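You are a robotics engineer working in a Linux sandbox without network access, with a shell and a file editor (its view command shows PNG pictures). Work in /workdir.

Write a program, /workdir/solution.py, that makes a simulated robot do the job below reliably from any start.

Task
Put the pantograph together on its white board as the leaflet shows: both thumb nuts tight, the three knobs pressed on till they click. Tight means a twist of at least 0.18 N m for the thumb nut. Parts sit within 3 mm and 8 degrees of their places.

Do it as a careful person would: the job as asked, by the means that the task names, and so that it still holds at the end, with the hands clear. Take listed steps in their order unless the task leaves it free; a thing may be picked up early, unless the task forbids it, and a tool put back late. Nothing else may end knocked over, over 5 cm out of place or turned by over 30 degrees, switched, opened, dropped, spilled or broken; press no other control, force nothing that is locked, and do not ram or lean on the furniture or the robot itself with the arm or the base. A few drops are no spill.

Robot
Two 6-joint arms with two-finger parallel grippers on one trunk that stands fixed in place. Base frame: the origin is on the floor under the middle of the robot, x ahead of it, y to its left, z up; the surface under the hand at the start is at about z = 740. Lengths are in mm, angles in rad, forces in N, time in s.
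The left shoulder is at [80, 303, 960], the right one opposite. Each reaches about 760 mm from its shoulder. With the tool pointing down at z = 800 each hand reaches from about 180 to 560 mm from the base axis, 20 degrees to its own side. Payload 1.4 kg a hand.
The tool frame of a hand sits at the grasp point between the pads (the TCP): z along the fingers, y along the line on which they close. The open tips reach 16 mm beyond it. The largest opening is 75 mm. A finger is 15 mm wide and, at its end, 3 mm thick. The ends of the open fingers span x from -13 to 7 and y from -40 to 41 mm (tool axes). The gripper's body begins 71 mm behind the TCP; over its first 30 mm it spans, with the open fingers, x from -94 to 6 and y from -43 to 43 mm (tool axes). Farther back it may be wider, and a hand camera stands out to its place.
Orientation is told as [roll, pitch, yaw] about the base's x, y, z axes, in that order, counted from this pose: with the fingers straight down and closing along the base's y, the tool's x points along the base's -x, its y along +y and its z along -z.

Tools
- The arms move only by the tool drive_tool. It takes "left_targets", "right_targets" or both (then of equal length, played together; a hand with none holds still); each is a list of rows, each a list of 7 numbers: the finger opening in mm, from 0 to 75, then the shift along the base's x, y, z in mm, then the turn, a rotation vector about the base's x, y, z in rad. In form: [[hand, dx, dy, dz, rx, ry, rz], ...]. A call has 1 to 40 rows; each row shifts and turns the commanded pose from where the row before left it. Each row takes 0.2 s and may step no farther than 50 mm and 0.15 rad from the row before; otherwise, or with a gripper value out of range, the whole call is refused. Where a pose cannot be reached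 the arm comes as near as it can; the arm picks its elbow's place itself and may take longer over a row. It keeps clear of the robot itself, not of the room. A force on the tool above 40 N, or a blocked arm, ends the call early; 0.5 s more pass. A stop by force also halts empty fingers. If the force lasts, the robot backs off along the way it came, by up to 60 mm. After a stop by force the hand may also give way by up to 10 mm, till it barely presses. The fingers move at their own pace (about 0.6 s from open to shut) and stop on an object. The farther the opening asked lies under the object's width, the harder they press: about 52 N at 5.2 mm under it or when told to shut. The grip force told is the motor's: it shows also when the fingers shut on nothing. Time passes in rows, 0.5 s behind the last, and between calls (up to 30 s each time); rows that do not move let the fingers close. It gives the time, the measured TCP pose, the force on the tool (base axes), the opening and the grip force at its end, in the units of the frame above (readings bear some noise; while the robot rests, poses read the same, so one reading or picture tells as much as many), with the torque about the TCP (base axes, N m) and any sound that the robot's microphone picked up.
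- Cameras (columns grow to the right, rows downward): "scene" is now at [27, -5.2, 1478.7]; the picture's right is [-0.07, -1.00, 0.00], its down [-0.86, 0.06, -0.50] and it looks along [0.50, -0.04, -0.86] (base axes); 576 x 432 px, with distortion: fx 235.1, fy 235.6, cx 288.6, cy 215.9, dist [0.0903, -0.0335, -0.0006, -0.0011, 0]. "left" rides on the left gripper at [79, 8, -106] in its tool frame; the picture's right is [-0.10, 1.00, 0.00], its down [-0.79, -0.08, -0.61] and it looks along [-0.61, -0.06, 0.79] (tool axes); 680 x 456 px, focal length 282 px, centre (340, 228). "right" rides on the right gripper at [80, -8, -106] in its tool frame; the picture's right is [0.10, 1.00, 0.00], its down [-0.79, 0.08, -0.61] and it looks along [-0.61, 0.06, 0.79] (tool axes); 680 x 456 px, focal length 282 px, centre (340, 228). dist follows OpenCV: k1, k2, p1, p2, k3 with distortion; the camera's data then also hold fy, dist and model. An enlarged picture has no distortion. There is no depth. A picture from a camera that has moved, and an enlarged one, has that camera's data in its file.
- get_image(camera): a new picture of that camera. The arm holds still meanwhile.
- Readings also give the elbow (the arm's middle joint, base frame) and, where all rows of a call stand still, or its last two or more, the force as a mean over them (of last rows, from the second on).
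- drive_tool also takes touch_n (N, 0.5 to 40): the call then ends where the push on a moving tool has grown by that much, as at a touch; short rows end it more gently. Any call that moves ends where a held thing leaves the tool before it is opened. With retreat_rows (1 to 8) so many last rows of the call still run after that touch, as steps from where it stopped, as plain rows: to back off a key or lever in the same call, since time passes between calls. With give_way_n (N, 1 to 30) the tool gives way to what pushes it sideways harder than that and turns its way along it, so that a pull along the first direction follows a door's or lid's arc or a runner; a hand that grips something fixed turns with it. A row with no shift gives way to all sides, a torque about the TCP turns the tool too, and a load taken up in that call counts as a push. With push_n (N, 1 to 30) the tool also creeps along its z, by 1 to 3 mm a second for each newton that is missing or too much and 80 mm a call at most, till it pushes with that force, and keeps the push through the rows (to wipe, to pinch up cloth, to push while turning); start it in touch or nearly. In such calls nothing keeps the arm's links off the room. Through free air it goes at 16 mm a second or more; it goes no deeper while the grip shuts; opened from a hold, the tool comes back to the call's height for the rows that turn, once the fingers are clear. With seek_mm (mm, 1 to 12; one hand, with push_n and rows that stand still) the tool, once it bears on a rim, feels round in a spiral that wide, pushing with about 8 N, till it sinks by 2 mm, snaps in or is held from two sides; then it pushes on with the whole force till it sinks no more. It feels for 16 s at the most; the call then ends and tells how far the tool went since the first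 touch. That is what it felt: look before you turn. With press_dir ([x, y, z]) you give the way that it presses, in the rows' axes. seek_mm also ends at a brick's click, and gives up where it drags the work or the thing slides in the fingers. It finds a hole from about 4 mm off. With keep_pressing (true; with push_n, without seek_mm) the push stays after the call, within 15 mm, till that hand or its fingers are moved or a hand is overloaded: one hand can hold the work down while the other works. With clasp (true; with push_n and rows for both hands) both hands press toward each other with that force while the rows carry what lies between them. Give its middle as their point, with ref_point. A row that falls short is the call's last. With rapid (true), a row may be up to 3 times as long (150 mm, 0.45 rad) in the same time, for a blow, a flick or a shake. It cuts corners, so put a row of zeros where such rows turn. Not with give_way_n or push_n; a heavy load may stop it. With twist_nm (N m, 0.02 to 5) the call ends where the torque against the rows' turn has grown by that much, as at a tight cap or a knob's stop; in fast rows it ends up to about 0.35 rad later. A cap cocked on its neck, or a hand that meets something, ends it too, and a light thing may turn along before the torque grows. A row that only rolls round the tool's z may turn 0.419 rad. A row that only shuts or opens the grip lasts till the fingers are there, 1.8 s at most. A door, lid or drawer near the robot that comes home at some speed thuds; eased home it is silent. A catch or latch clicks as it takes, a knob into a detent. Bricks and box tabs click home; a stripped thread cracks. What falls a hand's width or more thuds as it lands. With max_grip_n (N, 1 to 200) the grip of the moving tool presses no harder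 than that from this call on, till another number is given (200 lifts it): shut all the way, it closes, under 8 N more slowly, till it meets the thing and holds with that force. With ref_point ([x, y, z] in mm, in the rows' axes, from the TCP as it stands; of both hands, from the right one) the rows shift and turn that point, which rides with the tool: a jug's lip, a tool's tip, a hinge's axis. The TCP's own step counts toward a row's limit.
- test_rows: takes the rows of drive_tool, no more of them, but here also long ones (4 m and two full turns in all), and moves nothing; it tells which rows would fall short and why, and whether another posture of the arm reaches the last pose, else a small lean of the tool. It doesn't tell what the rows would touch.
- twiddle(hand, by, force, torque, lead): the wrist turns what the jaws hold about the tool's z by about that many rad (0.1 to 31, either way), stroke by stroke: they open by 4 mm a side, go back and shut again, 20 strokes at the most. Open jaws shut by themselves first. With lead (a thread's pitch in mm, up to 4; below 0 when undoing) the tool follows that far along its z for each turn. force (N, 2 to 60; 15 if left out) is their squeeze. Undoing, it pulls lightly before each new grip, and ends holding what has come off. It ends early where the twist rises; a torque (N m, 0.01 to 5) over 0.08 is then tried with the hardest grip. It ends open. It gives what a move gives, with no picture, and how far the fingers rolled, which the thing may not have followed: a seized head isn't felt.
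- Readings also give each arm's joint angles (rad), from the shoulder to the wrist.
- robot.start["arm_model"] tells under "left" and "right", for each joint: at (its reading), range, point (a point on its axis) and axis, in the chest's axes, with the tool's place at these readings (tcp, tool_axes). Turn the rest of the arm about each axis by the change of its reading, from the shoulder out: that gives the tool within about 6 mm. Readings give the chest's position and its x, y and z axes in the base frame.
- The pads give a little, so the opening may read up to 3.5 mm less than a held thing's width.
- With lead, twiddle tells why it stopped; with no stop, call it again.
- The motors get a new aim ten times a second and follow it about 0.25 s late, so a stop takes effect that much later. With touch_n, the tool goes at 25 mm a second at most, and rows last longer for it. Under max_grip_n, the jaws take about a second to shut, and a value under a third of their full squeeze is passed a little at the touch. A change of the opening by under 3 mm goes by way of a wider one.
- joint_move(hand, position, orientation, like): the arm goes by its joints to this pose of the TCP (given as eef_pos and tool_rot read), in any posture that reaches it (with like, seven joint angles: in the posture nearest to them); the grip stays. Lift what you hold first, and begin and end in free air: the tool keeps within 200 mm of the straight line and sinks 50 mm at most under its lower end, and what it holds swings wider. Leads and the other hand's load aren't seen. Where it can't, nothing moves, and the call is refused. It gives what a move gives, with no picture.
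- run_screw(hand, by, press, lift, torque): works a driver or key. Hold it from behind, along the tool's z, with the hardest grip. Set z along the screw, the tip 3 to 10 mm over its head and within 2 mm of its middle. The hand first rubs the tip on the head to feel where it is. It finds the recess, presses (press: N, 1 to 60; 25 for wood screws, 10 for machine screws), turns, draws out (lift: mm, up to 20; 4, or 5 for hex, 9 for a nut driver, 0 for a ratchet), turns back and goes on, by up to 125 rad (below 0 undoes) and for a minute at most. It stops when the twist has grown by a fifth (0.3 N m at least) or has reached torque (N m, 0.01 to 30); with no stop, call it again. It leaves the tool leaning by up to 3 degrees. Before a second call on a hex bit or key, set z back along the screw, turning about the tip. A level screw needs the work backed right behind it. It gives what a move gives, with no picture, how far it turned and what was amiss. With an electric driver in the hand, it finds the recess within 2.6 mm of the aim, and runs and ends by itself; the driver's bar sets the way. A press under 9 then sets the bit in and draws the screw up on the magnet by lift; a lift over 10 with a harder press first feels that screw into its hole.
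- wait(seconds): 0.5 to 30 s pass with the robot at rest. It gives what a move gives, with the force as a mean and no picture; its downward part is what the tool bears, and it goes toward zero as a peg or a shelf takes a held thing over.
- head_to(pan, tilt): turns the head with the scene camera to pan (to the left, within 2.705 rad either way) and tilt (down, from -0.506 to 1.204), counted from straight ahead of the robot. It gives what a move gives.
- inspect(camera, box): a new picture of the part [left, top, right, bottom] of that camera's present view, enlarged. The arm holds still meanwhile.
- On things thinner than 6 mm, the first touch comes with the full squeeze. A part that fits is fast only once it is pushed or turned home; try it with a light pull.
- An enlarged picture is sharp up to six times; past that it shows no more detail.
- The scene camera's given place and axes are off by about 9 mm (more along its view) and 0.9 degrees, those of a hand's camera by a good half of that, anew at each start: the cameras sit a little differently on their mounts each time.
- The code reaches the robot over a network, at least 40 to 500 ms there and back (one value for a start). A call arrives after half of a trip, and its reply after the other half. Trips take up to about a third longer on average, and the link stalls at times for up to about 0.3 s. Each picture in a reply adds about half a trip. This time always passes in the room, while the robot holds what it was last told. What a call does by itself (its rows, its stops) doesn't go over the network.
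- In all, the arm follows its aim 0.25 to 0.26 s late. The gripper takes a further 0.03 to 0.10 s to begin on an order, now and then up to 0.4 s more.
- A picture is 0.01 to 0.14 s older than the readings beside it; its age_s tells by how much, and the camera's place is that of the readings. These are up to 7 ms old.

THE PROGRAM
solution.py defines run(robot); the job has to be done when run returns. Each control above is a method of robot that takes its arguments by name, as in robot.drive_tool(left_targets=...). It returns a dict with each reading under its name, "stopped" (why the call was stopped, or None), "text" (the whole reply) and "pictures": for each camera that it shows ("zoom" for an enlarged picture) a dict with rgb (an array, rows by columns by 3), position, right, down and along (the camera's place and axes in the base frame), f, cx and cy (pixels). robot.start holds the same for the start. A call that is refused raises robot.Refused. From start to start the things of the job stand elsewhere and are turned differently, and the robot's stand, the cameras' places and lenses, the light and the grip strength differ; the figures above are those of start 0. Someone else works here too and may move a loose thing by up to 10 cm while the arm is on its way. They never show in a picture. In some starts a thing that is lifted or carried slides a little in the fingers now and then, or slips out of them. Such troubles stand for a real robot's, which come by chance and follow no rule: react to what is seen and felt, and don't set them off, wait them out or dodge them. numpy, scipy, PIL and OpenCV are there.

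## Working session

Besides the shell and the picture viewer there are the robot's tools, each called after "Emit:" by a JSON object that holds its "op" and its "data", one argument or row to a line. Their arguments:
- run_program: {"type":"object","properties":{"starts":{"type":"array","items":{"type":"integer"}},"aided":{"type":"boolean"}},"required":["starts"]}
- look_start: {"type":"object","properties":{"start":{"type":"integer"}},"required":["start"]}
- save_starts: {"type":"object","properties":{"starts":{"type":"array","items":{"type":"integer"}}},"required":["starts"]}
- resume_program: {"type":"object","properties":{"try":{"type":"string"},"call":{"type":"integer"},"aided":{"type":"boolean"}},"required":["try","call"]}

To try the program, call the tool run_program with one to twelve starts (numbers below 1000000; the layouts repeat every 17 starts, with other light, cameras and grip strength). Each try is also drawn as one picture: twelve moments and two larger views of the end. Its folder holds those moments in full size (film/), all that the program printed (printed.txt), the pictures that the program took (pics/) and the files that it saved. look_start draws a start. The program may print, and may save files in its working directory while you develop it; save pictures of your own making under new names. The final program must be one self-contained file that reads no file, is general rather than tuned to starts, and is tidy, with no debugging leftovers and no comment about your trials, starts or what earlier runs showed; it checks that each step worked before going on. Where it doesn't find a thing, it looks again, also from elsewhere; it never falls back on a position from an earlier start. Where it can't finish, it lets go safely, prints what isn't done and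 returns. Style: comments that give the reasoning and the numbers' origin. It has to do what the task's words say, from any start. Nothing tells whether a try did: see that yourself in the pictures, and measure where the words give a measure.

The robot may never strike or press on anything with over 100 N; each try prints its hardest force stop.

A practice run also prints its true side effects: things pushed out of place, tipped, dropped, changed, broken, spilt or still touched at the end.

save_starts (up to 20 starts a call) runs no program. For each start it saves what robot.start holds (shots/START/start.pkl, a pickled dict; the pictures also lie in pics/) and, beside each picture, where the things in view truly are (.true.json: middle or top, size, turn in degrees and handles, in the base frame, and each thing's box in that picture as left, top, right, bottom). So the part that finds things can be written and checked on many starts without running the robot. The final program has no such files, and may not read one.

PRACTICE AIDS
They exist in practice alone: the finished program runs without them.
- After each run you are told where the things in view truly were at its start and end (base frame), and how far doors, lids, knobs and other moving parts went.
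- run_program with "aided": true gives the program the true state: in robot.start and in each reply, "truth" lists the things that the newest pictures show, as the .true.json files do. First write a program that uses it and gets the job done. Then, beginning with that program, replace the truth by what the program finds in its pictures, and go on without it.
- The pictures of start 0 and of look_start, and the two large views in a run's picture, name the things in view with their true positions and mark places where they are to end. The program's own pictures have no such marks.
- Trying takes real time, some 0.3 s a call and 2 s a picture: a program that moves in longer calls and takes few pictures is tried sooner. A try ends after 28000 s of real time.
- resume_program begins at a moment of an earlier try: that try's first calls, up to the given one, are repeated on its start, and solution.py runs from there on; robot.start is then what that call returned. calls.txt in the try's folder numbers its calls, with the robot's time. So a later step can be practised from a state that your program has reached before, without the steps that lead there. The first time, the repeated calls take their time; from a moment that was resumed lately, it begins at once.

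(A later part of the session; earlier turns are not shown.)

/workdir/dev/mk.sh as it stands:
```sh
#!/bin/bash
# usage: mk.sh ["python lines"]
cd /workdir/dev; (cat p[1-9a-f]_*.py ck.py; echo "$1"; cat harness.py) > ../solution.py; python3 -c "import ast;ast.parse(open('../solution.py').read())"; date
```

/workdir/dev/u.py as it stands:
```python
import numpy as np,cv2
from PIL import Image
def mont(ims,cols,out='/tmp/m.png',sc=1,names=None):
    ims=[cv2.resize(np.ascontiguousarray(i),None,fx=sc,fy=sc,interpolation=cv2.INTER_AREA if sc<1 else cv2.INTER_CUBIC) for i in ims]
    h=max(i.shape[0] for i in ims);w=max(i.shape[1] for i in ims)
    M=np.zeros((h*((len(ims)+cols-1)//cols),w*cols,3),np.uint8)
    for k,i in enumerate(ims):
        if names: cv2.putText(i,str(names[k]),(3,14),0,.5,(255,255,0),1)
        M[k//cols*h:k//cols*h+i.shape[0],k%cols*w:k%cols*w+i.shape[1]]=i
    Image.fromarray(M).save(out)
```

```bash
cd /workdir/runs/016_start0; ls | grep -v '^p0' | head -30; ls film; cut -c1-170 log.txt | head -90
```

```text
calls.txt
film
film.png
log.pkl
log.txt
pics
printed.txt
solution.py
state13.pkl
state14.pkl
state8.pkl
00_676s.png
01_712s.png
02_751s.png
03_791s.png
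04_833s.png
05_880s.png
06_880s.png
07_931s.png
08_981s.png
09_1038s.png
10_1097s.png
11_1097s.png
[355 0s] STATE 13
[355 0s] PLAN lead holder (lead) right [ 127. -327.   -8.] [ -88.  -155.6    0. ] 0.22 [ 1.  -0.1] [ 2.2 -0.1]
[358 683s] sight holder block 0.94 229 [ 0.7 -3.6  1.  -5.5 -0.3  4.5]
[361 687s] sight lead holder 0.83 348 [ 1.   1.6 -0.4 -3.2 -0.3 -0. ]
[367 696s] at grasp [-1.9 -0.8 -3.2  1.5  3.2  0.2]
[372 708s] measure [0.84] 331 [ 0.9  0.2  1.4 -0.4 -8.4  0.1] 14.8
[372 708s]   seat lead 0.87 279 [ 0.4  1.2 -0.4]
[372 708s] aside [ -0.8  -1.6   7.4   9.  -15.8  -0.2]
[378 722s] measure [0.8, 0.8] 332 [-0.2  0.1  0.1 -0.5 -1.2  0.2] 14.8
[378 722s]   seat lead 0.98 248 [ 0.4  1.2 -0.5]
[378 722s] aside [ 0.6  2.2 -0.7  3.  -3.6 -1.1]
[383 733s] measure [0.83] 332 [ 0.1 -0.1 -0.   1.2  2.3  0.1] 14.8
[383 733s]   seat lead 0.93 259 [ 0.5  1.3 -0.8]
[383 733s] aside [ 0.5 -0.7  1.5 -2.5  5.1 -0.6]
[394 746s] measure [0.78, 0.79] 271 [ 0.4 -0.2 -0.3  3.4  3.7 -0. ] 14.8
[394 746s] sits 0 [   -0.5    -0.3    -0.7    -9.1    -0.9 -1227.1] [-0.7 -0.9  0.6]
[399 751s] check lead holder 0.81 389 [  0.    0.4  -1.2  12.  -10.2   0. ]
[399 751s] STATE 14
[399 751s] PLAN ring weight (lead) right [-145. -296.  -14.] [ -88.  -155.6   58. ] 0.22 [2.6 0.8] [ 2.2 -0.1]
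[402 759s] sight ring weight 0.97 468 [ 0.2 -2.5  0.3 -3.2 -1.5 -0. ]
[405 764s] sight ring weight 0.97 468 [-1.   0.1 -0.1 -3.7 -0.2  0. ]
[408 768s] at grasp [ 0.9  0.7  0.6 -1.9 -2.8  1.9]
[413 779s] measure [0.95] 352 [-0.2  0.   0.5  1.9 -4.3 -0.2] 24.8
[413 779s]   seat lead 0.8 353 [-0.8 -0.5 -1.1]
[413 779s] aside [ 2.6  0.3  7.5  4.9 -6.8 -3. ]
[418 790s] measure [0.95] 352 [-0.   0.   0.1 -0.1 -0.8 -0. ] 24.8
[418 790s]   seat lead 0.79 354 [-0.8 -0.4 -1.1]
[418 790s] aside [-0.   0.6 -0.1  0.9  0.3 -1.7]
[429 800s] measure [0.94] 314 [ 0.1 -0.  -0.1 -0.1  0.6 -0.1] 24.8
[429 800s] sits 0 [  -0.2    0.2   -1.    -2.6   -4.7 2439.1] [0.2 0.4 1.1]
[434 806s] check ring weight 0.88 433 [-0.1  0.2 -1.1  8.9 -5.5  0. ]
[434 806s] STATE 8
[434 806s] PLAN thumb nut (left) right [ -37. -401.  -14.] [ 6.4 77.8 38. ] 0.22 [ 1.9 -0. ] [ 1.1 -0. ]
[437 812s] sight thumb nut 0.81 464 [-0.6 -2.1  1.2  0.1  2.7 -0. ]
[440 816s] sight thumb nut 0.91 466 [-0.1 -0.6  0.1 -0.9  4.   0. ]
[444 822s] at grasp [ 1.8  0.6 -0.3 -3.8 -5.2  2.6]
[449 833s] measure [0.97] 391 [-0.4 -0.1  1.1  6.6  2.8 -0.7] 25.6
[449 833s]   seat left 0.82 105 [ 0.7 -0.5  0.1]
[449 833s] aside [-0.2 -0.9  3.6 -6.3 -4.3 -2.5]
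[453 841s] measure [0.96] 391 [-0.1 -0.   0.1 -0.1 -0.8 -0.2] 25.6
[453 841s]   seat left 0.77 88 [ 1.  -0.4  0.1]
[453 841s] aside [-0.9  0.2 -0.5  1.  -2.2  1.4]
[456 845s] measure [0.97] 391 [-0.   0.  -0.  -0.4 -0.1 -0.3] 25.6
[456 845s]   seat left 0.81 104 [ 0.7 -0.4  0.1]
[456 845s] aside [ 0.7  0.3 -0.3  1.6 -1.2  0.6]
[464 852s] measure [0.96] 395 [ 0.2 -0.  -0.3 -0.1 -2.8 -0.1] 25.6
[464 852s] sits 0 [  -0.6   -1.2    7.9    5.3    4.6 2092.1] [0.9 1.  2.4]
[469 858s] check thumb nut 0.86 466 [ -1.2  -1.8   1.5 -12.7  16.    0. ]
[469 858s] TIGHTEN right 0.22 26
[472 866s] check thumb nut 0.83 466 [  1.5   1.4  -1.   -5.3 -13.3   0. ]
[482 893s] stroke [0.6 0.8 0.1] [ 1.  -0.1 -2.5] [ 1. -1.  2.] [-3.3 -3.5  1.3] 25.6
[489 902s] check thumb nut 0.84 468 [  0.5   0.4   0.2  -8.8 -11.5   0. ]
[489 902s] nut z [0.8 0.  7.4]
[494 914s] stroke [ 0.5 -0.4 -1. ] [-1.1  1.4 -5.9] [ 1. -6.  7.] [-1.6 -0.1 -0.4] 25.6
[501 931s] stroke [ 0.9 -0.1  1.3] [-0.2  1.3 -1.1] [-3.  5.  3.] [ 0.  -1.   2.8] 25.9
[507 948s] stroke [-1.4 -0.6  1.1] [-0.1  0.5 -0.6] [2. 1. 3.] [-2.3 -1.4  2. ] 25.6
[513 964s] stroke [-1.5 -1.5 -0.1] [ 1.   1.4 -1.6] [0. 3. 7.] [1.8 1.3 5.7] 25.9
[518 972s] check thumb nut 0.81 468 [  0.    0.    0.   -8.6 -10.3   0. ]
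[518 972s] nut z [0.8 0.1 4.6]
[521 981s] stroke [-0.3 -1.3 -0.5] [ 0.1  1.9 -2.5] [0. 7. 8.] [ 0.1 -0.1  2.4] 25.6
[527 997s] stroke [-0.9 -0.4  1. ] [-0.1  1.4 -0.4] [ 3. -1.  4.] [-1.7 -1.1  2.4] 25.6
[533 1013s] stroke [-1.  -0.6 -1. ] [-0.2  1.3 -2.5] [6. 0. 7.] [-1.2 -0.8  1. ] 25.9
[539 1030s] stroke [0.  0.3 0.8] [-0.3  0.1 -1.4] [-1.  0.  6.] [-2.5 -1.7  2.4] 25.2
[544 1038s] check thumb nut 0.73 468 [  0.3   0.1   0.1 -11.2  -7.9   0. ]
[544 1038s] nut z [1.1 0.1 2. ]
[548 1047s] stroke [0.3 0.5 0.6] [-0.   0.8 -0.9] [-6.  1.  6.] [-2.6 -0.3  2.7] 25.9
[554 1064s] stroke [-2.1 -2.5 -3.1] [-0.7  1.5 -3.9] [ 3. -3.  8.] [ 0.3 -0.8  1. ] 25.6
[561 1081s] STOP stopped in row 13 (right hand): the torque grew by the amount asked; the commanded pose is now the measured one
[563 1083s]   twist [-150.   19.   57.] [  0.9 -16.3  -2.5  -5.6 -16.6 -84.6]
[563 1083s] stroke [-1.  -2.  -1.9] [-0.8 -1.1 -2.5] [ 4. 11. 57.] [ 0.5 -0.4  0.7] 25.9
[568 1088s] check thumb nut 0.56 466 [-1.8 -1.2 -0.1  2.6  1.1  0. ]
[574 1096s] real 783.6322357654572 cpu 9.116955728
```

```bash
cd /workdir/runs/016_start0; ls p05[6-9]*; python3 -c "
import sys; sys.path.insert(0,'/workdir/dev')
from u import *
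ims=[np.array(Image.open(f'p{n:04d}.png').convert('RGB')) for n in (572,573,574,434)]
mont(ims,2,'/tmp/m.png',1)
"
```

```text
p0567.png
p0568.png
p0572.png
p0573.png
p0574.png
```

View /tmp/m.png

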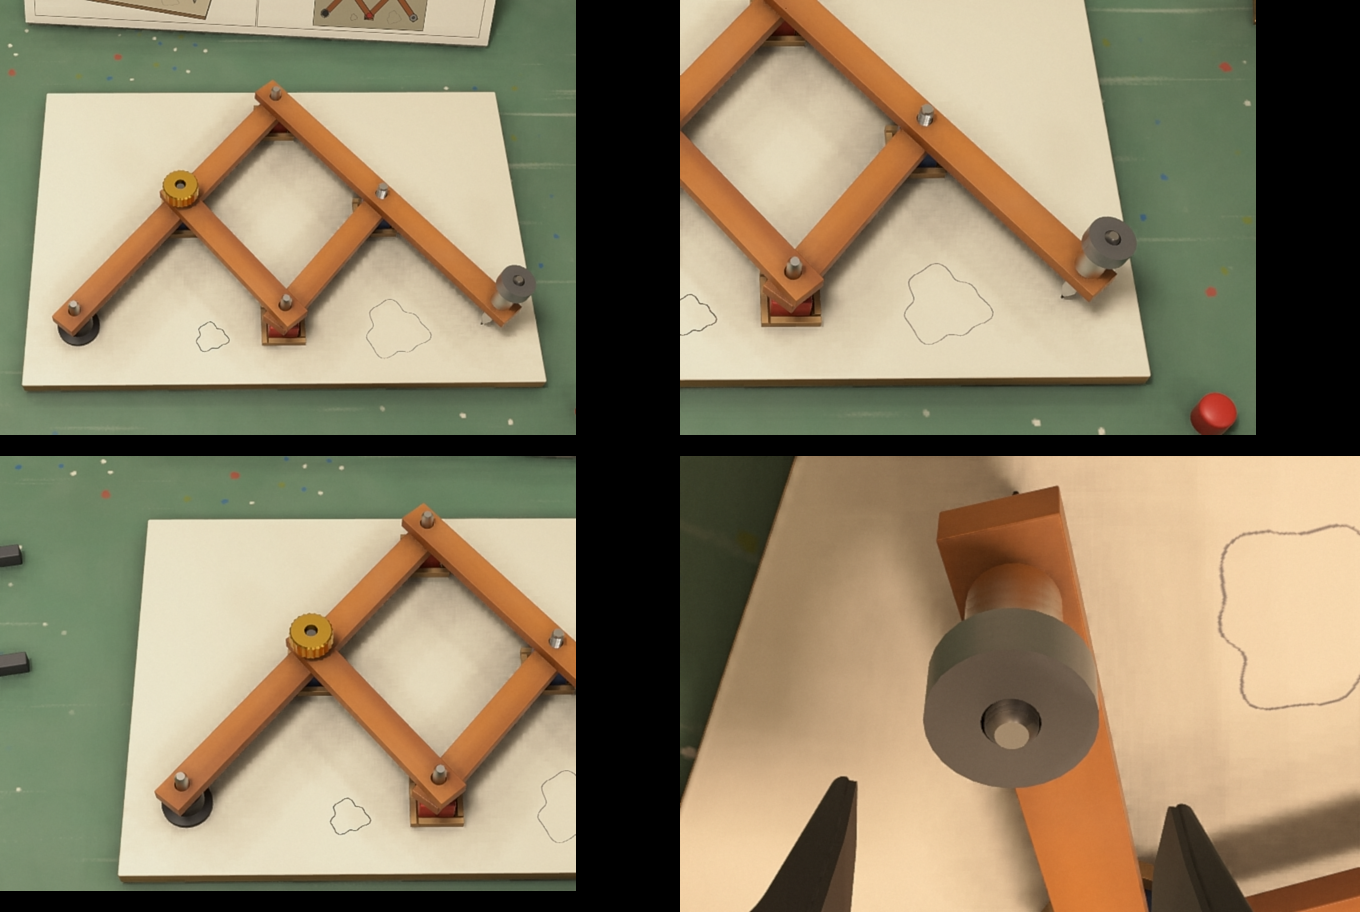

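```bash
cd /workdir/dev; ./mk.sh; nproc; free -g; df -h /workdir | tail -1
```

```text
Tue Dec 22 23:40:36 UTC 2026
2
               total        used        free      shared  buff/cache   available
Mem:               3           0           3           0           0           3
Swap:              0           0           0
/dev/vda        252G  2.7G   79G   4% /
```

Emit:
{"op": "run_program", "data": {
  "starts": [0,1,5,6,7,8,9,10,11,12,14,16],
  "aided": true
}}

```text
start 0: the program ran to its end; ended at 856 s after 494 calls; force stops 0; side effects: none; picture: runs/017_start0/film.png
truly, at the start (base frame, mm): threaded foot middle [333.0, -417.0, 765.0], turned -76.0 degrees; threaded foot middle [484.0, -352.0, 765.0], turned 39.0 degrees; pivot foot middle [342.0, -471.0, 765.0], turned 64.0 degrees; pivot foot middle [449.0, -406.0, 765.0], turned 64.0 degrees; long bar middle [509.0, 238.0, 756.0], turned 10.0 degrees; short bar middle [500.0, 289.0, 756.0], turned 10.0 degrees; long bar middle [492.0, 340.0, 756.0], turned 10.0 degrees; short bar middle [483.0, 392.0, 756.0], turned 10.0 degrees; lead holder middle [574.0, -387.0, 782.0], turned -99.0 degrees; ring weight middle [302.0, -356.0, 745.0], turned 57.0 degrees; thumb nut middle [681.0, -420.0, 748.0], turned 154.0 degrees; thumb nut middle [410.0, -461.0, 748.0], turned 54.0 degrees; pivot knob middle [292.0, -287.0, 749.0], turned -11.0 degrees; pivot knob middle [401.0, -357.0, 749.0], turned 10.0 degrees; anchor knob middle [393.0, -406.0, 749.0], turned -72.0 degrees; bar rest middle [496.0, 315.0, 746.0], turned -80.0 degrees
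truly, at the end (base frame, mm): threaded foot middle [454.0, -138.0, 779.0], turned 0.0 degrees; threaded foot middle [453.0, 18.0, 779.0], turned 90.0 degrees; pivot foot middle [345.0, -60.0, 765.0], turned 147.0 degrees; pivot foot middle [547.0, -60.0, 779.0], turned 90.0 degrees; long bar middle [454.0, -138.0, 779.0], turned -40.0 degrees; short bar middle [406.0, -21.0, 789.0], turned 40.0 degrees; long bar middle [453.0, 18.0, 779.0], turned -39.0 degrees; short bar middle [398.0, -93.0, 789.0], turned -140.0 degrees; lead holder middle [574.0, -387.0, 782.0], turned -99.0 degrees; ring weight middle [302.0, -356.0, 745.0], turned 57.0 degrees; thumb nut middle [681.0, -420.0, 748.0], turned 154.0 degrees; thumb nut middle [410.0, -461.0, 748.0], turned 54.0 degrees; pivot knob middle [292.0, -287.0, 749.0], turned -11.0 degrees; pivot knob middle [401.0, -357.0, 749.0], turned 10.0 degrees; anchor knob middle [393.0, -406.0, 749.0], turned -72.0 degrees; brass collar middle [367.0, 620.0, 744.0], turned 63.0 degrees
Looking again: the long bar is not where it was.
Looking again: no loose long bar is to be seen.
Looking again: no loose long bar is to be seen.
Looking again: no loose long bar is to be seen.
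Looking again: no loose long bar is to be seen.
Stopped: no loose long bar is to be seen. Not done: long bar (lead, right, far); thumb nut (left); thumb nut (right); anchor knob (anchor); pivot knob (far); pivot knob (near); lead holder (lead); ring weight (lead).

start 1: the program ran to its end; ended at 1885 s after 913 calls; force stops 0; side effects: none; picture: runs/017_start1/film.png
truly, at the start (base frame, mm): threaded foot middle [352.0, -210.0, 765.0], turned -108.0 degrees; threaded foot middle [501.0, -216.0, 765.0], turned 59.0 degrees; pivot foot middle [441.0, -345.0, 765.0], turned 116.0 degrees; pivot foot middle [344.0, -423.0, 765.0], turned -42.0 degrees; long bar middle [468.0, 325.0, 756.0], turned 4.0 degrees; short bar middle [465.0, 376.0, 756.0], turned 4.0 degrees; long bar middle [461.0, 428.0, 756.0], turned 4.0 degrees; short bar middle [458.0, 480.0, 756.0], turned 4.0 degrees; lead holder middle [534.0, -350.0, 782.0], turned -120.0 degrees; ring weight middle [532.0, -273.0, 745.0], turned 85.0 degrees; thumb nut middle [391.0, -421.0, 748.0], turned -76.0 degrees; thumb nut middle [675.0, -288.0, 748.0], turned -118.0 degrees; pivot knob middle [666.0, -1.0, 749.0], turned 150.0 degrees; pivot knob middle [481.0, -287.0, 749.0], turned -30.0 degrees; anchor knob middle [422.0, -190.0, 749.0], turned -108.0 degrees; bar rest middle [463.0, 402.0, 746.0], turned -86.0 degrees
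truly, at the end (base frame, mm): threaded foot middle [503.0, -37.0, 779.0], turned -91.0 degrees; threaded foot middle [503.0, 118.0, 779.0], turned 88.0 degrees; pivot foot middle [597.0, 41.0, 779.0], turned -180.0 degrees; pivot foot middle [409.0, 40.0, 779.0], turned -1.0 degrees; long bar middle [503.0, 118.0, 779.0], turned -39.0 degrees; short bar middle [456.0, 2.0, 778.0], turned -39.0 degrees; long bar middle [503.0, -36.0, 787.0], turned 67.0 degrees; short bar middle [456.0, 79.0, 787.0], turned 39.0 degrees; lead holder middle [534.0, -350.0, 782.0], turned -120.0 degrees; ring weight middle [532.0, -273.0, 745.0], turned 85.0 degrees; thumb nut middle [503.0, -37.0, 800.0], turned -26.0 degrees; thumb nut middle [503.0, 118.0, 800.0], turned -96.0 degrees; pivot knob middle [666.0, -1.0, 749.0], turned 150.0 degrees; pivot knob middle [481.0, -287.0, 749.0], turned -30.0 degrees; anchor knob middle [409.0, 195.0, 792.0], turned -70.0 degrees; brass collar middle [417.0, 720.0, 744.0], turned 63.0 degrees
Looking again: the anchor knob is seen 3 mm off its place, or askew.
Looking again: no loose anchor knob is to be seen.
Looking again: no loose anchor knob is to be seen.
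Looking again: no loose anchor knob is to be seen.
Looking again: no loose anchor knob is to be seen.
Stopped: no loose anchor knob is to be seen. Not done: anchor knob (anchor); pivot knob (far); pivot knob (near); lead holder (lead); ring weight (lead).

start 5: the program ran to its end; ended at 1585 s after 890 calls; force stops 0; side effects: none; picture: runs/017_start5/film.png
truly, at the start (base frame, mm): threaded foot middle [355.0, -338.0, 765.0], turned -62.0 degrees; threaded foot middle [527.0, -433.0, 765.0], turned -166.0 degrees; pivot foot middle [680.0, -234.0, 765.0], turned -5.0 degrees; pivot foot middle [442.0, -297.0, 765.0], turned 150.0 degrees; long bar middle [506.0, 344.0, 756.0], turned 26.0 degrees; short bar middle [484.0, 391.0, 756.0], turned 26.0 degrees; long bar middle [461.0, 438.0, 756.0], turned 26.0 degrees; short bar middle [439.0, 485.0, 756.0], turned 26.0 degrees; lead holder middle [623.0, -367.0, 782.0], turned -64.0 degrees; ring weight middle [411.0, -232.0, 745.0], turned 131.0 degrees; thumb nut middle [469.0, -415.0, 748.0], turned 115.0 degrees; thumb nut middle [305.0, -206.0, 748.0], turned 161.0 degrees; pivot knob middle [305.0, -377.0, 749.0], turned -144.0 degrees; pivot knob middle [541.0, -195.0, 749.0], turned -33.0 degrees; anchor knob middle [398.0, -293.0, 749.0], turned -179.0 degrees; bar rest middle [472.0, 414.0, 746.0], turned -64.0 degrees
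truly, at the end (base frame, mm): threaded foot middle [453.0, 117.0, 779.0], turned -2.0 degrees; threaded foot middle [453.0, -38.0, 779.0], turned -93.0 degrees; pivot foot middle [547.0, 40.0, 779.0], turned 0.0 degrees; pivot foot middle [359.0, 40.0, 779.0], turned -180.0 degrees; long bar middle [453.0, 117.0, 779.0], turned -39.0 degrees; short bar middle [406.0, 1.0, 778.0], turned -40.0 degrees; long bar middle [453.0, -38.0, 787.0], turned 39.0 degrees; short bar middle [406.0, 79.0, 788.0], turned 39.0 degrees; lead holder middle [359.0, -115.0, 789.0], turned -21.0 degrees; ring weight middle [359.0, -114.0, 817.0], turned 151.0 degrees; thumb nut middle [453.0, -38.0, 800.0], turned 135.0 degrees; thumb nut middle [453.0, 117.0, 800.0], turned 177.0 degrees; pivot knob middle [359.0, 40.0, 801.0], turned -33.0 degrees; pivot knob middle [547.0, 40.0, 801.0], turned -13.0 degrees; anchor knob middle [359.0, 195.0, 792.0], turned -120.0 degrees; brass collar middle [367.0, 720.0, 744.0], turned 63.0 degrees
The pantograph is put together.

start 6: the program ran to its end; ended at 1492 s after 847 calls; force stops 0; side effects: none; picture: runs/017_start6/film.png
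truly, at the start (base frame, mm): threaded foot middle [452.0, -191.0, 765.0], turned 106.0 degrees; threaded foot middle [482.0, -376.0, 765.0], turned -147.0 degrees; pivot foot middle [570.0, -304.0, 765.0], turned 67.0 degrees; pivot foot middle [306.0, -272.0, 765.0], turned -72.0 degrees; long bar middle [399.0, 342.0, 756.0], turned -17.0 degrees; short bar middle [415.0, 392.0, 756.0], turned -17.0 degrees; long bar middle [430.0, 441.0, 756.0], turned -17.0 degrees; short bar middle [445.0, 491.0, 756.0], turned -17.0 degrees; lead holder middle [647.0, -298.0, 782.0], turned -120.0 degrees; ring weight middle [481.0, -330.0, 745.0], turned 103.0 degrees; thumb nut middle [546.0, -223.0, 748.0], turned 175.0 degrees; thumb nut middle [390.0, -291.0, 748.0], turned -76.0 degrees; pivot knob middle [406.0, -345.0, 749.0], turned -40.0 degrees; pivot knob middle [501.0, -446.0, 749.0], turned 105.0 degrees; anchor knob middle [650.0, -362.0, 749.0], turned -23.0 degrees; bar rest middle [422.0, 416.0, 746.0], turned -107.0 degrees
truly, at the end (base frame, mm): threaded foot middle [453.0, 118.0, 779.0], turned 177.0 degrees; threaded foot middle [453.0, -38.0, 779.0], turned -92.0 degrees; pivot foot middle [547.0, 40.0, 779.0], turned 90.0 degrees; pivot foot middle [359.0, 40.0, 779.0], turned -89.0 degrees; long bar middle [453.0, 117.0, 779.0], turned -39.0 degrees; short bar middle [406.0, 1.0, 778.0], turned -40.0 degrees; long bar middle [453.0, -38.0, 787.0], turned -140.0 degrees; short bar middle [406.0, 79.0, 788.0], turned 39.0 degrees; ring weight middle [360.0, -115.0, 817.0], turned 133.0 degrees; thumb nut middle [453.0, 118.0, 800.0], turned -180.0 degrees; thumb nut middle [453.0, -38.0, 800.0], turned -70.0 degrees; pivot knob middle [547.0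, 40.0, 801.0], turned 10.0 degrees; pivot knob middle [359.0, 40.0, 801.0], turned 175.0 degrees; anchor knob middle [359.0, 195.0, 792.0], turned 6.0 degrees; bar rest middle [422.0, 416.0, 746.0], turned -107.0 degrees; brass collar middle [367.0, 720.0, 744.0], turned 63.0 degrees
The pantograph is put together.

start 7: the program ran to its end; ended at 1544 s after 914 calls; force stops 0; side effects: none; picture: runs/017_start7/film.png
truly, at the start (base frame, mm): threaded foot middle [528.0, -73.0, 765.0], turned 18.0 degrees; threaded foot middle [229.0, -279.0, 765.0], turned 154.0 degrees; pivot foot middle [500.0, -257.0, 765.0], turned -134.0 degrees; pivot foot middle [343.0, -326.0, 765.0], turned 73.0 degrees; long bar middle [350.0, 411.0, 756.0], turned -11.0 degrees; short bar middle [359.0, 462.0, 756.0], turned -11.0 degrees; long bar middle [369.0, 513.0, 756.0], turned -11.0 degrees; short bar middle [379.0, 564.0, 756.0], turned -11.0 degrees; lead holder middle [422.0, -268.0, 782.0], turned -104.0 degrees; ring weight middle [343.0, -91.0, 745.0], turned -156.0 degrees; thumb nut middle [528.0, -23.0, 748.0], turned -130.0 degrees; thumb nut middle [236.0, -114.0, 748.0], turned -145.0 degrees; pivot knob middle [331.0, -172.0, 749.0], turned 42.0 degrees; pivot knob middle [577.0, -44.0, 749.0], turned 34.0 degrees; anchor knob middle [420.0, -162.0, 749.0], turned -112.0 degrees; pantograph board middle [347.0, 140.0, 767.0], turned -90.0 degrees
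truly, at the end (base frame, mm): threaded foot middle [353.0, 218.0, 779.0], turned -3.0 degrees; threaded foot middle [353.0, 63.0, 779.0], turned -93.0 degrees; pivot foot middle [447.0, 140.0, 779.0], turned -90.0 degrees; pivot foot middle [259.0, 140.0, 779.0], turned -180.0 degrees; long bar middle [353.0, 217.0, 779.0], turned -39.0 degrees; short bar middle [306.0, 102.0, 778.0], turned -40.0 degrees; long bar middle [353.0, 63.0, 787.0], turned 39.0 degrees; short bar middle [306.0, 179.0, 788.0], turned 39.0 degrees; lead holder middle [259.0, -14.0, 789.0], turned -60.0 degrees; ring weight middle [343.0, -91.0, 745.0], turned -156.0 degrees; thumb nut middle [353.0, 218.0, 800.0], turned -131.0 degrees; thumb nut middle [353.0, 62.0, 800.0], turned 101.0 degrees; pivot knob middle [259.0, 140.0, 801.0], turned 71.0 degrees; pivot knob middle [447.0, 140.0, 801.0], turned 64.0 degrees; anchor knob middle [259.0, 295.0, 792.0], turned -52.0 degrees; bar rest middle [364.0, 487.0, 746.0], turned -101.0 degrees
Looking again: no loose ring weight is to be seen.
Looking again: no loose ring weight is to be seen.
Looking again: no loose ring weight is to be seen.
Looking again: no loose ring weight is to be seen.
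Looking again: no loose ring weight is to be seen.
Stopped: no loose ring weight is to be seen. Not done: ring weight (lead).

start 8: the program ran to its end; ended at 656 s after 355 calls; force stops 0; side effects: pg long0 is still touched; picture: runs/017_start8/film.png
truly, at the start (base frame, mm): threaded foot middle [292.0, -314.0, 765.0], turned -78.0 degrees; threaded foot middle [249.0, -352.0, 765.0], turned -24.0 degrees; pivot foot middle [550.0, -390.0, 765.0], turned 179.0 degrees; pivot foot middle [347.0, -321.0, 765.0], turned 17.0 degrees; long bar middle [348.0, 235.0, 756.0], turned 3.0 degrees; short bar middle [346.0, 287.0, 756.0], turned 3.0 degrees; long bar middle [343.0, 339.0, 756.0], turned 3.0 degrees; short bar middle [341.0, 391.0, 756.0], turned 3.0 degrees; lead holder middle [469.0, -349.0, 782.0], turned -60.0 degrees; ring weight middle [212.0, -541.0, 745.0], turned -21.0 degrees; thumb nut middle [281.0, -457.0, 748.0], turned 6.0 degrees; thumb nut middle [606.0, -320.0, 748.0], turned 24.0 degrees; pivot knob middle [429.0, -427.0, 749.0], turned 141.0 degrees; pivot knob middle [580.0, -474.0, 749.0], turned -58.0 degrees; anchor knob middle [391.0, -522.0, 749.0], turned -89.0 degrees; bar rest middle [345.0, 313.0, 746.0], turned -87.0 degrees
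truly, at the end (base frame, mm): threaded foot middle [353.0, 17.0, 779.0], turned -90.0 degrees; threaded foot middle [352.0, -138.0, 779.0], turned 90.0 degrees; pivot foot middle [259.0, -60.0, 779.0], turned -89.0 degrees; pivot foot middle [447.0, -60.0, 779.0], turned 90.0 degrees; long bar middle [266.0, -62.0, 816.0], turned -42.0 degrees; long bar middle [353.0, 18.0, 779.0], turned -39.0 degrees; short bar middle [341.0, 390.0, 756.0], turned 3.0 degrees; lead holder middle [469.0, -349.0, 782.0], turned -60.0 degrees; ring weight middle [212.0, -541.0, 745.0], turned -21.0 degrees; thumb nut middle [281.0, -457.0, 748.0], turned 6.0 degrees; thumb nut middle [606.0, -320.0, 748.0], turned 24.0 degrees; pivot knob middle [429.0, -427.0, 749.0], turned 141.0 degrees; pivot knob middle [580.0, -474.0, 749.0], turned -58.0 degrees; anchor knob middle [391.0, -522.0, 749.0], turned -89.0 degrees; pantograph board middle [347.0, -60.0, 767.0], turned -90.0 degrees; holder block middle [469.0, -349.0, 762.0], turned -60.0 degrees
Looking again: the left arm came too near the robot's body.
Stopped: the left arm came too near the robot's body. Not done: short bar (near, right); short bar (near, left); long bar (lead, right, far); thumb nut (left); thumb nut (right); anchor knob (anchor); pivot knob (far); pivot knob (near); lead holder (lead); ring weight (lead).
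on.py", line 908, in travel
    self.settle(way[-1], way=way)
    ~~~~~~~~~~~^^^^^^^^^^^^^^^^^^
  File "solution.py", line 698, in settle
    raise Trouble(self.reply["stopped"] or f"the {self.side} arm came too near the robot's body")
<run_path>.Trouble: the left arm came too near the robot's body

start 9: the program ran to its end; ended at 221 s after 129 calls; force stops 0; side effects: none; picture: runs/017_start9/film.png
truly, at the start (base frame, mm): threaded foot middle [297.0, -447.0, 765.0], turned 175.0 degrees; threaded foot middle [309.0, -251.0, 765.0], turned 49.0 degrees; pivot foot middle [357.0, -445.0, 765.0], turned -103.0 degrees; pivot foot middle [199.0, -239.0, 765.0], turned -4.0 degrees; long bar middle [323.0, 262.0, 756.0], turned -19.0 degrees; short bar middle [340.0, 311.0, 756.0], turned -19.0 degrees; long bar middle [357.0, 360.0, 756.0], turned -19.0 degrees; short bar middle [374.0, 410.0, 756.0], turned -19.0 degrees; lead holder middle [325.0, -341.0, 782.0], turned -89.0 degrees; ring weight middle [402.0, -378.0, 745.0], turned 31.0 degrees; thumb nut middle [598.0, -238.0, 748.0], turned 134.0 degrees; thumb nut middle [489.0, -366.0, 748.0], turned -47.0 degrees; pivot knob middle [403.0, -267.0, 749.0], turned -105.0 degrees; pivot knob middle [205.0, -354.0, 749.0], turned 12.0 degrees; anchor knob middle [516.0, -189.0, 749.0], turned 76.0 degrees; bar rest middle [348.0, 336.0, 746.0], turned -109.0 degrees
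truly, at the end (base frame, mm): threaded foot middle [297.0, -447.0, 765.0], turned 175.0 degrees; threaded foot middle [309.0, -251.0, 765.0], turned 49.0 degrees; pivot foot middle [260.0, -74.0, 765.0], turned -2.0 degrees; pivot foot middle [447.0, -10.0, 779.0], turned -90.0 degrees; long bar middle [323.0, 262.0, 756.0], turned -19.0 degrees; short bar middle [340.0, 311.0, 756.0], turned -19.0 degrees; long bar middle [357.0, 360.0, 756.0], turned -19.0 degrees; short bar middle [374.0, 410.0, 756.0], turned -19.0 degrees; lead holder middle [325.0, -341.0, 782.0], turned -89.0 degrees; ring weight middle [402.0, -378.0, 745.0], turned 31.0 degrees; thumb nut middle [598.0, -238.0, 748.0], turned 134.0 degrees; thumb nut middle [489.0, -366.0, 748.0], turned -47.0 degrees; pivot knob middle [403.0, -267.0, 749.0], turned -105.0 degrees; pivot knob middle [205.0, -354.0, 749.0], turned 12.0 degrees; anchor knob middle [516.0, -189.0, 749.0], turned 76.0 degrees; brass collar middle [267.0, 670.0, 744.0], turned 63.0 degrees
Looking again: stopped in row 31 (right hand): the held thing left the tool; the commanded pose is now the measured one.
Looking again: no loose pivot foot is to be seen.
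Looking again: no loose pivot foot is to be seen.
Looking again: no loose pivot foot is to be seen.
Looking again: no loose pivot foot is to be seen.
Stopped: no loose pivot foot is to be seen. Not done: pivot foot (near); threaded foot (left); threaded foot (right); long bar (anchor, left, far); short bar (near, right); short bar (near, left); long bar (lead, right, far); thumb nut (left); thumb nut (right); anchor knob (anchor); pivot knob (far); pivot knob (near); lead holder (lead); ring weight (lead).

start 10: the program ran to its end; ended at 1645 s after 865 calls; force stops 0; side effects: none; picture: runs/017_start10/film.png
truly, at the start (base frame, mm): threaded foot middle [431.0, -217.0, 765.0], turned -162.0 degrees; threaded foot middle [403.0, -339.0, 765.0], turned -21.0 degrees; pivot foot middle [570.0, -330.0, 765.0], turned 51.0 degrees; pivot foot middle [465.0, -277.0, 765.0], turned -81.0 degrees; long bar middle [484.0, 333.0, 756.0], turned -3.0 degrees; short bar middle [487.0, 385.0, 756.0], turned -3.0 degrees; long bar middle [489.0, 437.0, 756.0], turned -3.0 degrees; short bar middle [492.0, 489.0, 756.0], turned -3.0 degrees; lead holder middle [527.0, -387.0, 782.0], turned -85.0 degrees; ring weight middle [716.0, -314.0, 745.0], turned -47.0 degrees; thumb nut middle [563.0, -221.0, 748.0], turned 87.0 degrees; thumb nut middle [352.0, -366.0, 748.0], turned 145.0 degrees; pivot knob middle [644.0, -145.0, 749.0], turned -12.0 degrees; pivot knob middle [702.0, -366.0, 749.0], turned -175.0 degrees; anchor knob middle [504.0, -207.0, 749.0], turned -27.0 degrees; pantograph board middle [447.0, 40.0, 767.0], turned -90.0 degrees
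truly, at the end (base frame, mm): threaded foot middle [453.0, 118.0, 779.0], turned -92.0 degrees; threaded foot middle [453.0, -37.0, 779.0], turned -2.0 degrees; pivot foot middle [359.0, 40.0, 779.0], turned 90.0 degrees; pivot foot middle [547.0, 40.0, 779.0], turned -90.0 degrees; long bar middle [454.0, 118.0, 779.0], turned -39.0 degrees; short bar middle [406.0, 1.0, 778.0], turned -39.0 degrees; long bar middle [453.0, -37.0, 787.0], turned -140.0 degrees; short bar middle [406.0, 79.0, 788.0], turned 39.0 degrees; ring weight middle [358.0, -116.0, 817.0], turned -16.0 degrees; thumb nut middle [453.0, 118.0, 800.0], turned 93.0 degrees; thumb nut middle [453.0, -37.0, 800.0], turned 151.0 degrees; pivot knob middle [547.0, 40.0, 801.0], turned 9.0 degrees; pivot knob middle [359.0, 40.0, 801.0], turned -105.0 degrees; anchor knob middle [359.0, 195.0, 792.0], turned 23.0 degrees; brass collar middle [367.0, 720.0, 744.0], turned 63.0 degrees; top handle middle [477.0, 710.0, 773.0], turned 90.0 degrees
The pantograph is put together.

start 11: the program ran to its end; ended at 247 s after 137 calls; force stops 0; side effects: none; picture: runs/017_start11/film.png
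truly, at the start (base frame, mm): threaded foot middle [529.0, -334.0, 765.0], turned 88.0 degrees; threaded foot middle [188.0, -237.0, 765.0], turned -99.0 degrees; pivot foot middle [279.0, -290.0, 765.0], turned 109.0 degrees; pivot foot middle [283.0, -353.0, 765.0], turned -109.0 degrees; long bar middle [375.0, 385.0, 756.0], turned 14.0 degrees; short bar middle [362.0, 436.0, 756.0], turned 14.0 degrees; long bar middle [350.0, 487.0, 756.0], turned 14.0 degrees; short bar middle [338.0, 537.0, 756.0], turned 14.0 degrees; lead holder middle [403.0, -230.0, 782.0], turned -114.0 degrees; ring weight middle [523.0, -113.0, 745.0], turned -136.0 degrees; thumb nut middle [345.0, -156.0, 748.0], turned -37.0 degrees; thumb nut middle [473.0, -316.0, 748.0], turned 85.0 degrees; pivot knob middle [405.0, -168.0, 749.0], turned 179.0 degrees; pivot knob middle [534.0, -263.0, 749.0], turned -45.0 degrees; anchor knob middle [420.0, -300.0, 749.0], turned 85.0 degrees; holder block middle [403.0, -230.0, 762.0], turned -114.0 degrees
truly, at the end (base frame, mm): threaded foot middle [529.0, -334.0, 765.0], turned 88.0 degrees; threaded foot middle [188.0, -237.0, 765.0], turned -99.0 degrees; pivot foot middle [447.0, 90.0, 779.0], turned 90.0 degrees; pivot foot middle [251.0, 46.0, 764.0], turned -29.0 degrees; long bar middle [375.0, 385.0, 756.0], turned 14.0 degrees; short bar middle [362.0, 436.0, 756.0], turned 14.0 degrees; long bar middle [350.0, 487.0, 756.0], turned 14.0 degrees; short bar middle [338.0, 537.0, 756.0], turned 14.0 degrees; lead holder middle [403.0, -230.0, 782.0], turned -114.0 degrees; ring weight middle [523.0, -113.0, 745.0], turned -136.0 degrees; thumb nut middle [345.0, -156.0, 748.0], turned -37.0 degrees; thumb nut middle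 [473.0, -316.0, 748.0], turned 85.0 degrees; pivot knob middle [405.0, -168.0, 749.0], turned 179.0 degrees; pivot knob middle [534.0, -263.0, 749.0], turned -45.0 degrees; anchor knob middle [420.0, -300.0, 749.0], turned 85.0 degrees; bar rest middle [356.0, 461.0, 746.0], turned -76.0 degrees
Looking again: stopped in row 40 (right hand): the held thing left the tool; the commanded pose is now the measured one.
Looking again: no loose pivot foot is to be seen.
Looking again: no loose pivot foot is to be seen.
Looking again: no loose pivot foot is to be seen.
Looking again: no loose pivot foot is to be seen.
Stopped: no loose pivot foot is to be seen. Not done: pivot foot (near); threaded foot (left); threaded foot (right); long bar (anchor, left, far); short bar (near, right); short bar (near, left); long bar (lead, right, far); thumb nut (left); thumb nut (right); anchor knob (anchor); pivot knob (far); pivot knob (near); lead holder (lead); ring weight (lead).

start 12: the program ran to its end; ended at 1558 s after 869 calls; force stops 0; side effects: none; picture: runs/017_start12/film.png
truly, at the start (base frame, mm): threaded foot middle [322.0, -232.0, 765.0], turned -176.0 degrees; threaded foot middle [404.0, -215.0, 765.0], turned -87.0 degrees; pivot foot middle [503.0, -212.0, 765.0], turned -124.0 degrees; pivot foot middle [407.0, -259.0, 765.0], turned -105.0 degrees; long bar middle [335.0, 313.0, 756.0], turned -21.0 degrees; short bar middle [354.0, 361.0, 756.0], turned -21.0 degrees; long bar middle [372.0, 410.0, 756.0], turned -21.0 degrees; short bar middle [390.0, 459.0, 756.0], turned -21.0 degrees; lead holder middle [412.0, -351.0, 782.0], turned -120.0 degrees; ring weight middle [422.0, -417.0, 745.0], turned 100.0 degrees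; thumb nut middle [227.0, -409.0, 748.0], turned 41.0 degrees; thumb nut middle [348.0, -406.0, 748.0], turned 70.0 degrees; pivot knob middle [281.0, -235.0, 749.0], turned -59.0 degrees; pivot knob middle [204.0, -252.0, 749.0], turned -124.0 degrees; anchor knob middle [242.0, -349.0, 749.0], turned -41.0 degrees; pantograph board middle [347.0, 40.0, 767.0], turned -90.0 degrees
truly, at the end (base frame, mm): threaded foot middle [353.0, -38.0, 779.0], turned 178.0 degrees; threaded foot middle [353.0, 118.0, 779.0], turned -93.0 degrees; pivot foot middle [447.0, 40.0, 779.0], turned -90.0 degrees; pivot foot middle [259.0, 40.0, 779.0], turned 0.0 degrees; long bar middle [353.0, 117.0, 779.0], turned -39.0 degrees; short bar middle [305.0, 1.0, 778.0], turned -40.0 degrees; long bar middle [353.0, -37.0, 787.0], turned -141.0 degrees; short bar middle [306.0, 79.0, 788.0], turned 39.0 degrees; ring weight middle [259.0, -115.0, 817.0], turned 179.0 degrees; thumb nut middle [353.0, -38.0, 800.0], turned 127.0 degrees; thumb nut middle [353.0, 118.0, 800.0], turned 108.0 degrees; pivot knob middle [447.0, 40.0, 801.0], turned -88.0 degrees; pivot knob middle [259.0, 40.0, 801.0], turned -113.0 degrees; anchor knob middle [259.0, 195.0, 792.0], turned 140.0 degrees; brass collar middle [267.0, 720.0, 744.0], turned 63.0 degrees; bar rest middle [363.0, 386.0, 746.0], turned -111.0 degrees
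The pantograph is put together.

start 14: the program ran to its end; ended at 679 s after 405 calls; force stops 0; side effects: none; picture: runs/017_start14/film.png
truly, at the start (base frame, mm): threaded foot middle [364.0, -477.0, 765.0], turned 25.0 degrees; threaded foot middle [253.0, -502.0, 765.0], turned 130.0 degrees; pivot foot middle [246.0, -316.0, 765.0], turned 107.0 degrees; pivot foot middle [197.0, -448.0, 765.0], turned -5.0 degrees; long bar middle [381.0, 243.0, 756.0], turned 11.0 degrees; short bar middle [371.0, 294.0, 756.0], turned 11.0 degrees; long bar middle [362.0, 345.0, 756.0], turned 11.0 degrees; short bar middle [352.0, 396.0, 756.0], turned 11.0 degrees; lead holder middle [436.0, -419.0, 782.0], turned -84.0 degrees; ring weight middle [553.0, -284.0, 745.0], turned 82.0 degrees; thumb nut middle [199.0, -378.0, 748.0], turned 65.0 degrees; thumb nut middle [508.0, -459.0, 748.0], turned -53.0 degrees; pivot knob middle [511.0, -159.0, 749.0], turned -172.0 degrees; pivot knob middle [313.0, -320.0, 749.0], turned -21.0 degrees; anchor knob middle [476.0, -327.0, 749.0], turned 106.0 degrees; pantograph board middle [347.0, -60.0, 767.0], turned -90.0 degrees
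truly, at the end (base frame, mm): threaded foot middle [353.0, 18.0, 779.0], turned 90.0 degrees; threaded foot middle [353.0, -138.0, 779.0], turned -90.0 degrees; pivot foot middle [447.0, -60.0, 779.0], turned 90.0 degrees; pivot foot middle [260.0, -61.0, 779.0], turned 90.0 degrees; long bar middle [353.0, 18.0, 779.0], turned -39.0 degrees; short bar middle [306.0, -99.0, 778.0], turned -40.0 degrees; long bar middle [354.0, -137.0, 787.0], turned 39.0 degrees; short bar middle [307.0, -21.0, 788.0], turned 40.0 degrees; lead holder middle [436.0, -419.0, 782.0], turned -84.0 degrees; ring weight middle [553.0, -284.0, 745.0], turned 82.0 degrees; thumb nut middle [199.0, -378.0, 748.0], turned 65.0 degrees; thumb nut middle [508.0, -459.0, 748.0], turned -53.0 degrees; pivot knob middle [511.0, -159.0, 749.0], turned -172.0 degrees; pivot knob middle [313.0, -320.0, 749.0], turned -21.0 degrees; anchor knob middle [476.0, -327.0, 749.0], turned 106.0 degrees; brass collar middle [267.0, 620.0, 744.0], turned 63.0 degrees
Looking again: no hand can get at the thumb nut.
Looking again: no hand can get at the thumb nut.
Looking again: no hand can get at the thumb nut.
Looking again: no hand can get at the thumb nut.
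Looking again: no hand can get at the thumb nut.
Stopped: no hand can get at the thumb nut. Not done: thumb nut (left); thumb nut (right); anchor knob (anchor); pivot knob (far); pivot knob (near); lead holder (lead); ring weight (lead).

start 16: the program ran to its end; ended at 1680 s after 961 calls; force stops 0; side effects: none; picture: runs/017_start16/film.png
truly, at the start (base frame, mm): threaded foot middle [366.0, -342.0, 765.0], turned 41.0 degrees; threaded foot middle [318.0, -216.0, 765.0], turned 126.0 degrees; pivot foot middle [508.0, -273.0, 765.0], turned 132.0 degrees; pivot foot middle [380.0, -287.0, 765.0], turned -12.0 degrees; long bar middle [468.0, 383.0, 756.0], turned 28.0 degrees; short bar middle [444.0, 429.0, 756.0], turned 28.0 degrees; long bar middle [420.0, 475.0, 756.0], turned 28.0 degrees; lead holder middle [437.0, -328.0, 782.0], turned -76.0 degrees; ring weight middle [674.0, -101.0, 745.0], turned -45.0 degrees; thumb nut middle [742.0, -251.0, 748.0], turned 170.0 degrees; thumb nut middle [420.0, -231.0, 748.0], turned 13.0 degrees; pivot knob middle [437.0, -144.0, 749.0], turned 75.0 degrees; pivot knob middle [317.0, -283.0, 749.0], turned -4.0 degrees; anchor knob middle [532.0, -193.0, 749.0], turned -161.0 degrees; pantograph board middle [447.0, 90.0, 767.0], turned -90.0 degrees; holder block middle [437.0, -328.0, 762.0], turned -76.0 degrees
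truly, at the end (base frame, mm): threaded foot middle [453.0, 13.0, 779.0], turned 89.0 degrees; threaded foot middle [453.0, 168.0, 779.0], turned 178.0 degrees; pivot foot middle [547.0, 90.0, 779.0], turned -180.0 degrees; pivot foot middle [359.0, 90.0, 779.0], turned 0.0 degrees; long bar middle [453.0, 168.0, 779.0], turned -39.0 degrees; short bar middle [406.0, 52.0, 778.0], turned -39.0 degrees; long bar middle [453.0, 13.0, 787.0], turned 39.0 degrees; short bar middle [406.0, 129.0, 788.0], turned 39.0 degrees; ring weight middle [360.0, -64.0, 817.0], turned -25.0 degrees; thumb nut middle [453.0, 13.0, 800.0], turned -180.0 degrees; thumb nut middle [453.0, 168.0, 800.0], turned 20.0 degrees; pivot knob middle [547.0, 90.0, 801.0], turned 95.0 degrees; pivot knob middle [359.0, 90.0, 801.0], turned 6.0 degrees; anchor knob middle [359.0, 245.0, 792.0], turned -111.0 degrees; bar rest middle [432.0, 452.0, 746.0], turned -62.0 degrees; brass collar middle [367.0, 770.0, 744.0], turned 63.0 degrees
The pantograph is put together.
```

```bash
cd /workdir/runs; for s in 0 1 5 6 7 8 9 10 11 12 14 16; do echo "== $s"; grep -E "TROUBLE|STOP|SHORT|GIVE UP|SOUND|Traceback|real" 017_start$s/log.txt | grep -v "no loose\|torque grew\|snap" | cut -c1-200 | head -12; done
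```

```text
== 0
[458 831s] TROUBLE the long bar is not where it was
[494 839s] real 1092.9486107826233 cpu 36.052634749
== 1
[877 1848s] TROUBLE the anchor knob is seen 3 mm off its place, or askew
[913 1858s] real 2739.3558819293976 cpu 40.889287048999996
== 5
[890 1584s] real 2197.4701538085938 cpu 38.231074463999995
== 6
[847 1491s] real 2170.267068862915 cpu 38.163055084
== 7
[914 1535s] real 2279.8761897087097 cpu 41.491043671999996
== 8
[353 654s] SHORT  row 1 (row 1: the arm would meet the robot's body; short by 3.0 mm and 0.017 rad)
[353 654s] TROUBLE the left arm came too near the robot's body
[354 655s] SHORT  row 1 (row 1: the arm would meet the robot's body; short by 11.0 mm and 0.0 rad)
[354 655s] GIVE UP the left arm came too near the robot's body
[355 656s] SHORT  row 1 (row 1: the arm would meet the robot's body; short by 9.0 mm and 0.0 rad)
[355 656s] Traceback (most recent call last):
[355 656s] real 798.8127975463867 cpu 19.247637272
== 9
[93 192s] STOP stopped in row 31 (right hand): the held thing left the tool; the commanded pose is now the measured one
[93 192s] TROUBLE stopped in row 31 (right hand): the held thing left the tool; the commanded pose is now the measured one
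[129 200s] real 231.13508200645447 cpu 25.69673269
== 10
[770 1484s] STOP stopped in row 3 (right hand): the arm was blocked; the commanded pose is now the measured one
[865 1644s] real 2403.4668793678284 cpu 40.486153514
== 11
[101 218s] STOP stopped in row 40 (right hand): the held thing left the tool; the commanded pose is now the measured one
[101 218s] TROUBLE stopped in row 40 (right hand): the held thing left the tool; the commanded pose is now the measured one
[137 227s] real 255.81489205360413 cpu 24.847851539
== 12
[869 1558s] real 2191.207305431366 cpu 39.277699367
== 14
[369 657s] TROUBLE no hand can get at the thumb nut
[378 666s] TROUBLE no hand can get at the thumb nut
[384 666s] TROUBLE no hand can get at the thumb nut
[390 666s] TROUBLE no hand can get at the thumb nut
[396 666s] TROUBLE no hand can get at the thumb nut
[402 666s] TROUBLE no hand can get at the thumb nut
[402 666s] GIVE UP no hand can get at the thumb nut
[405 666s] real 811.2747051715851 cpu 25.598478248
== 16
[961 1680s] real 2478.8396830558777 cpu 42.544351951
```

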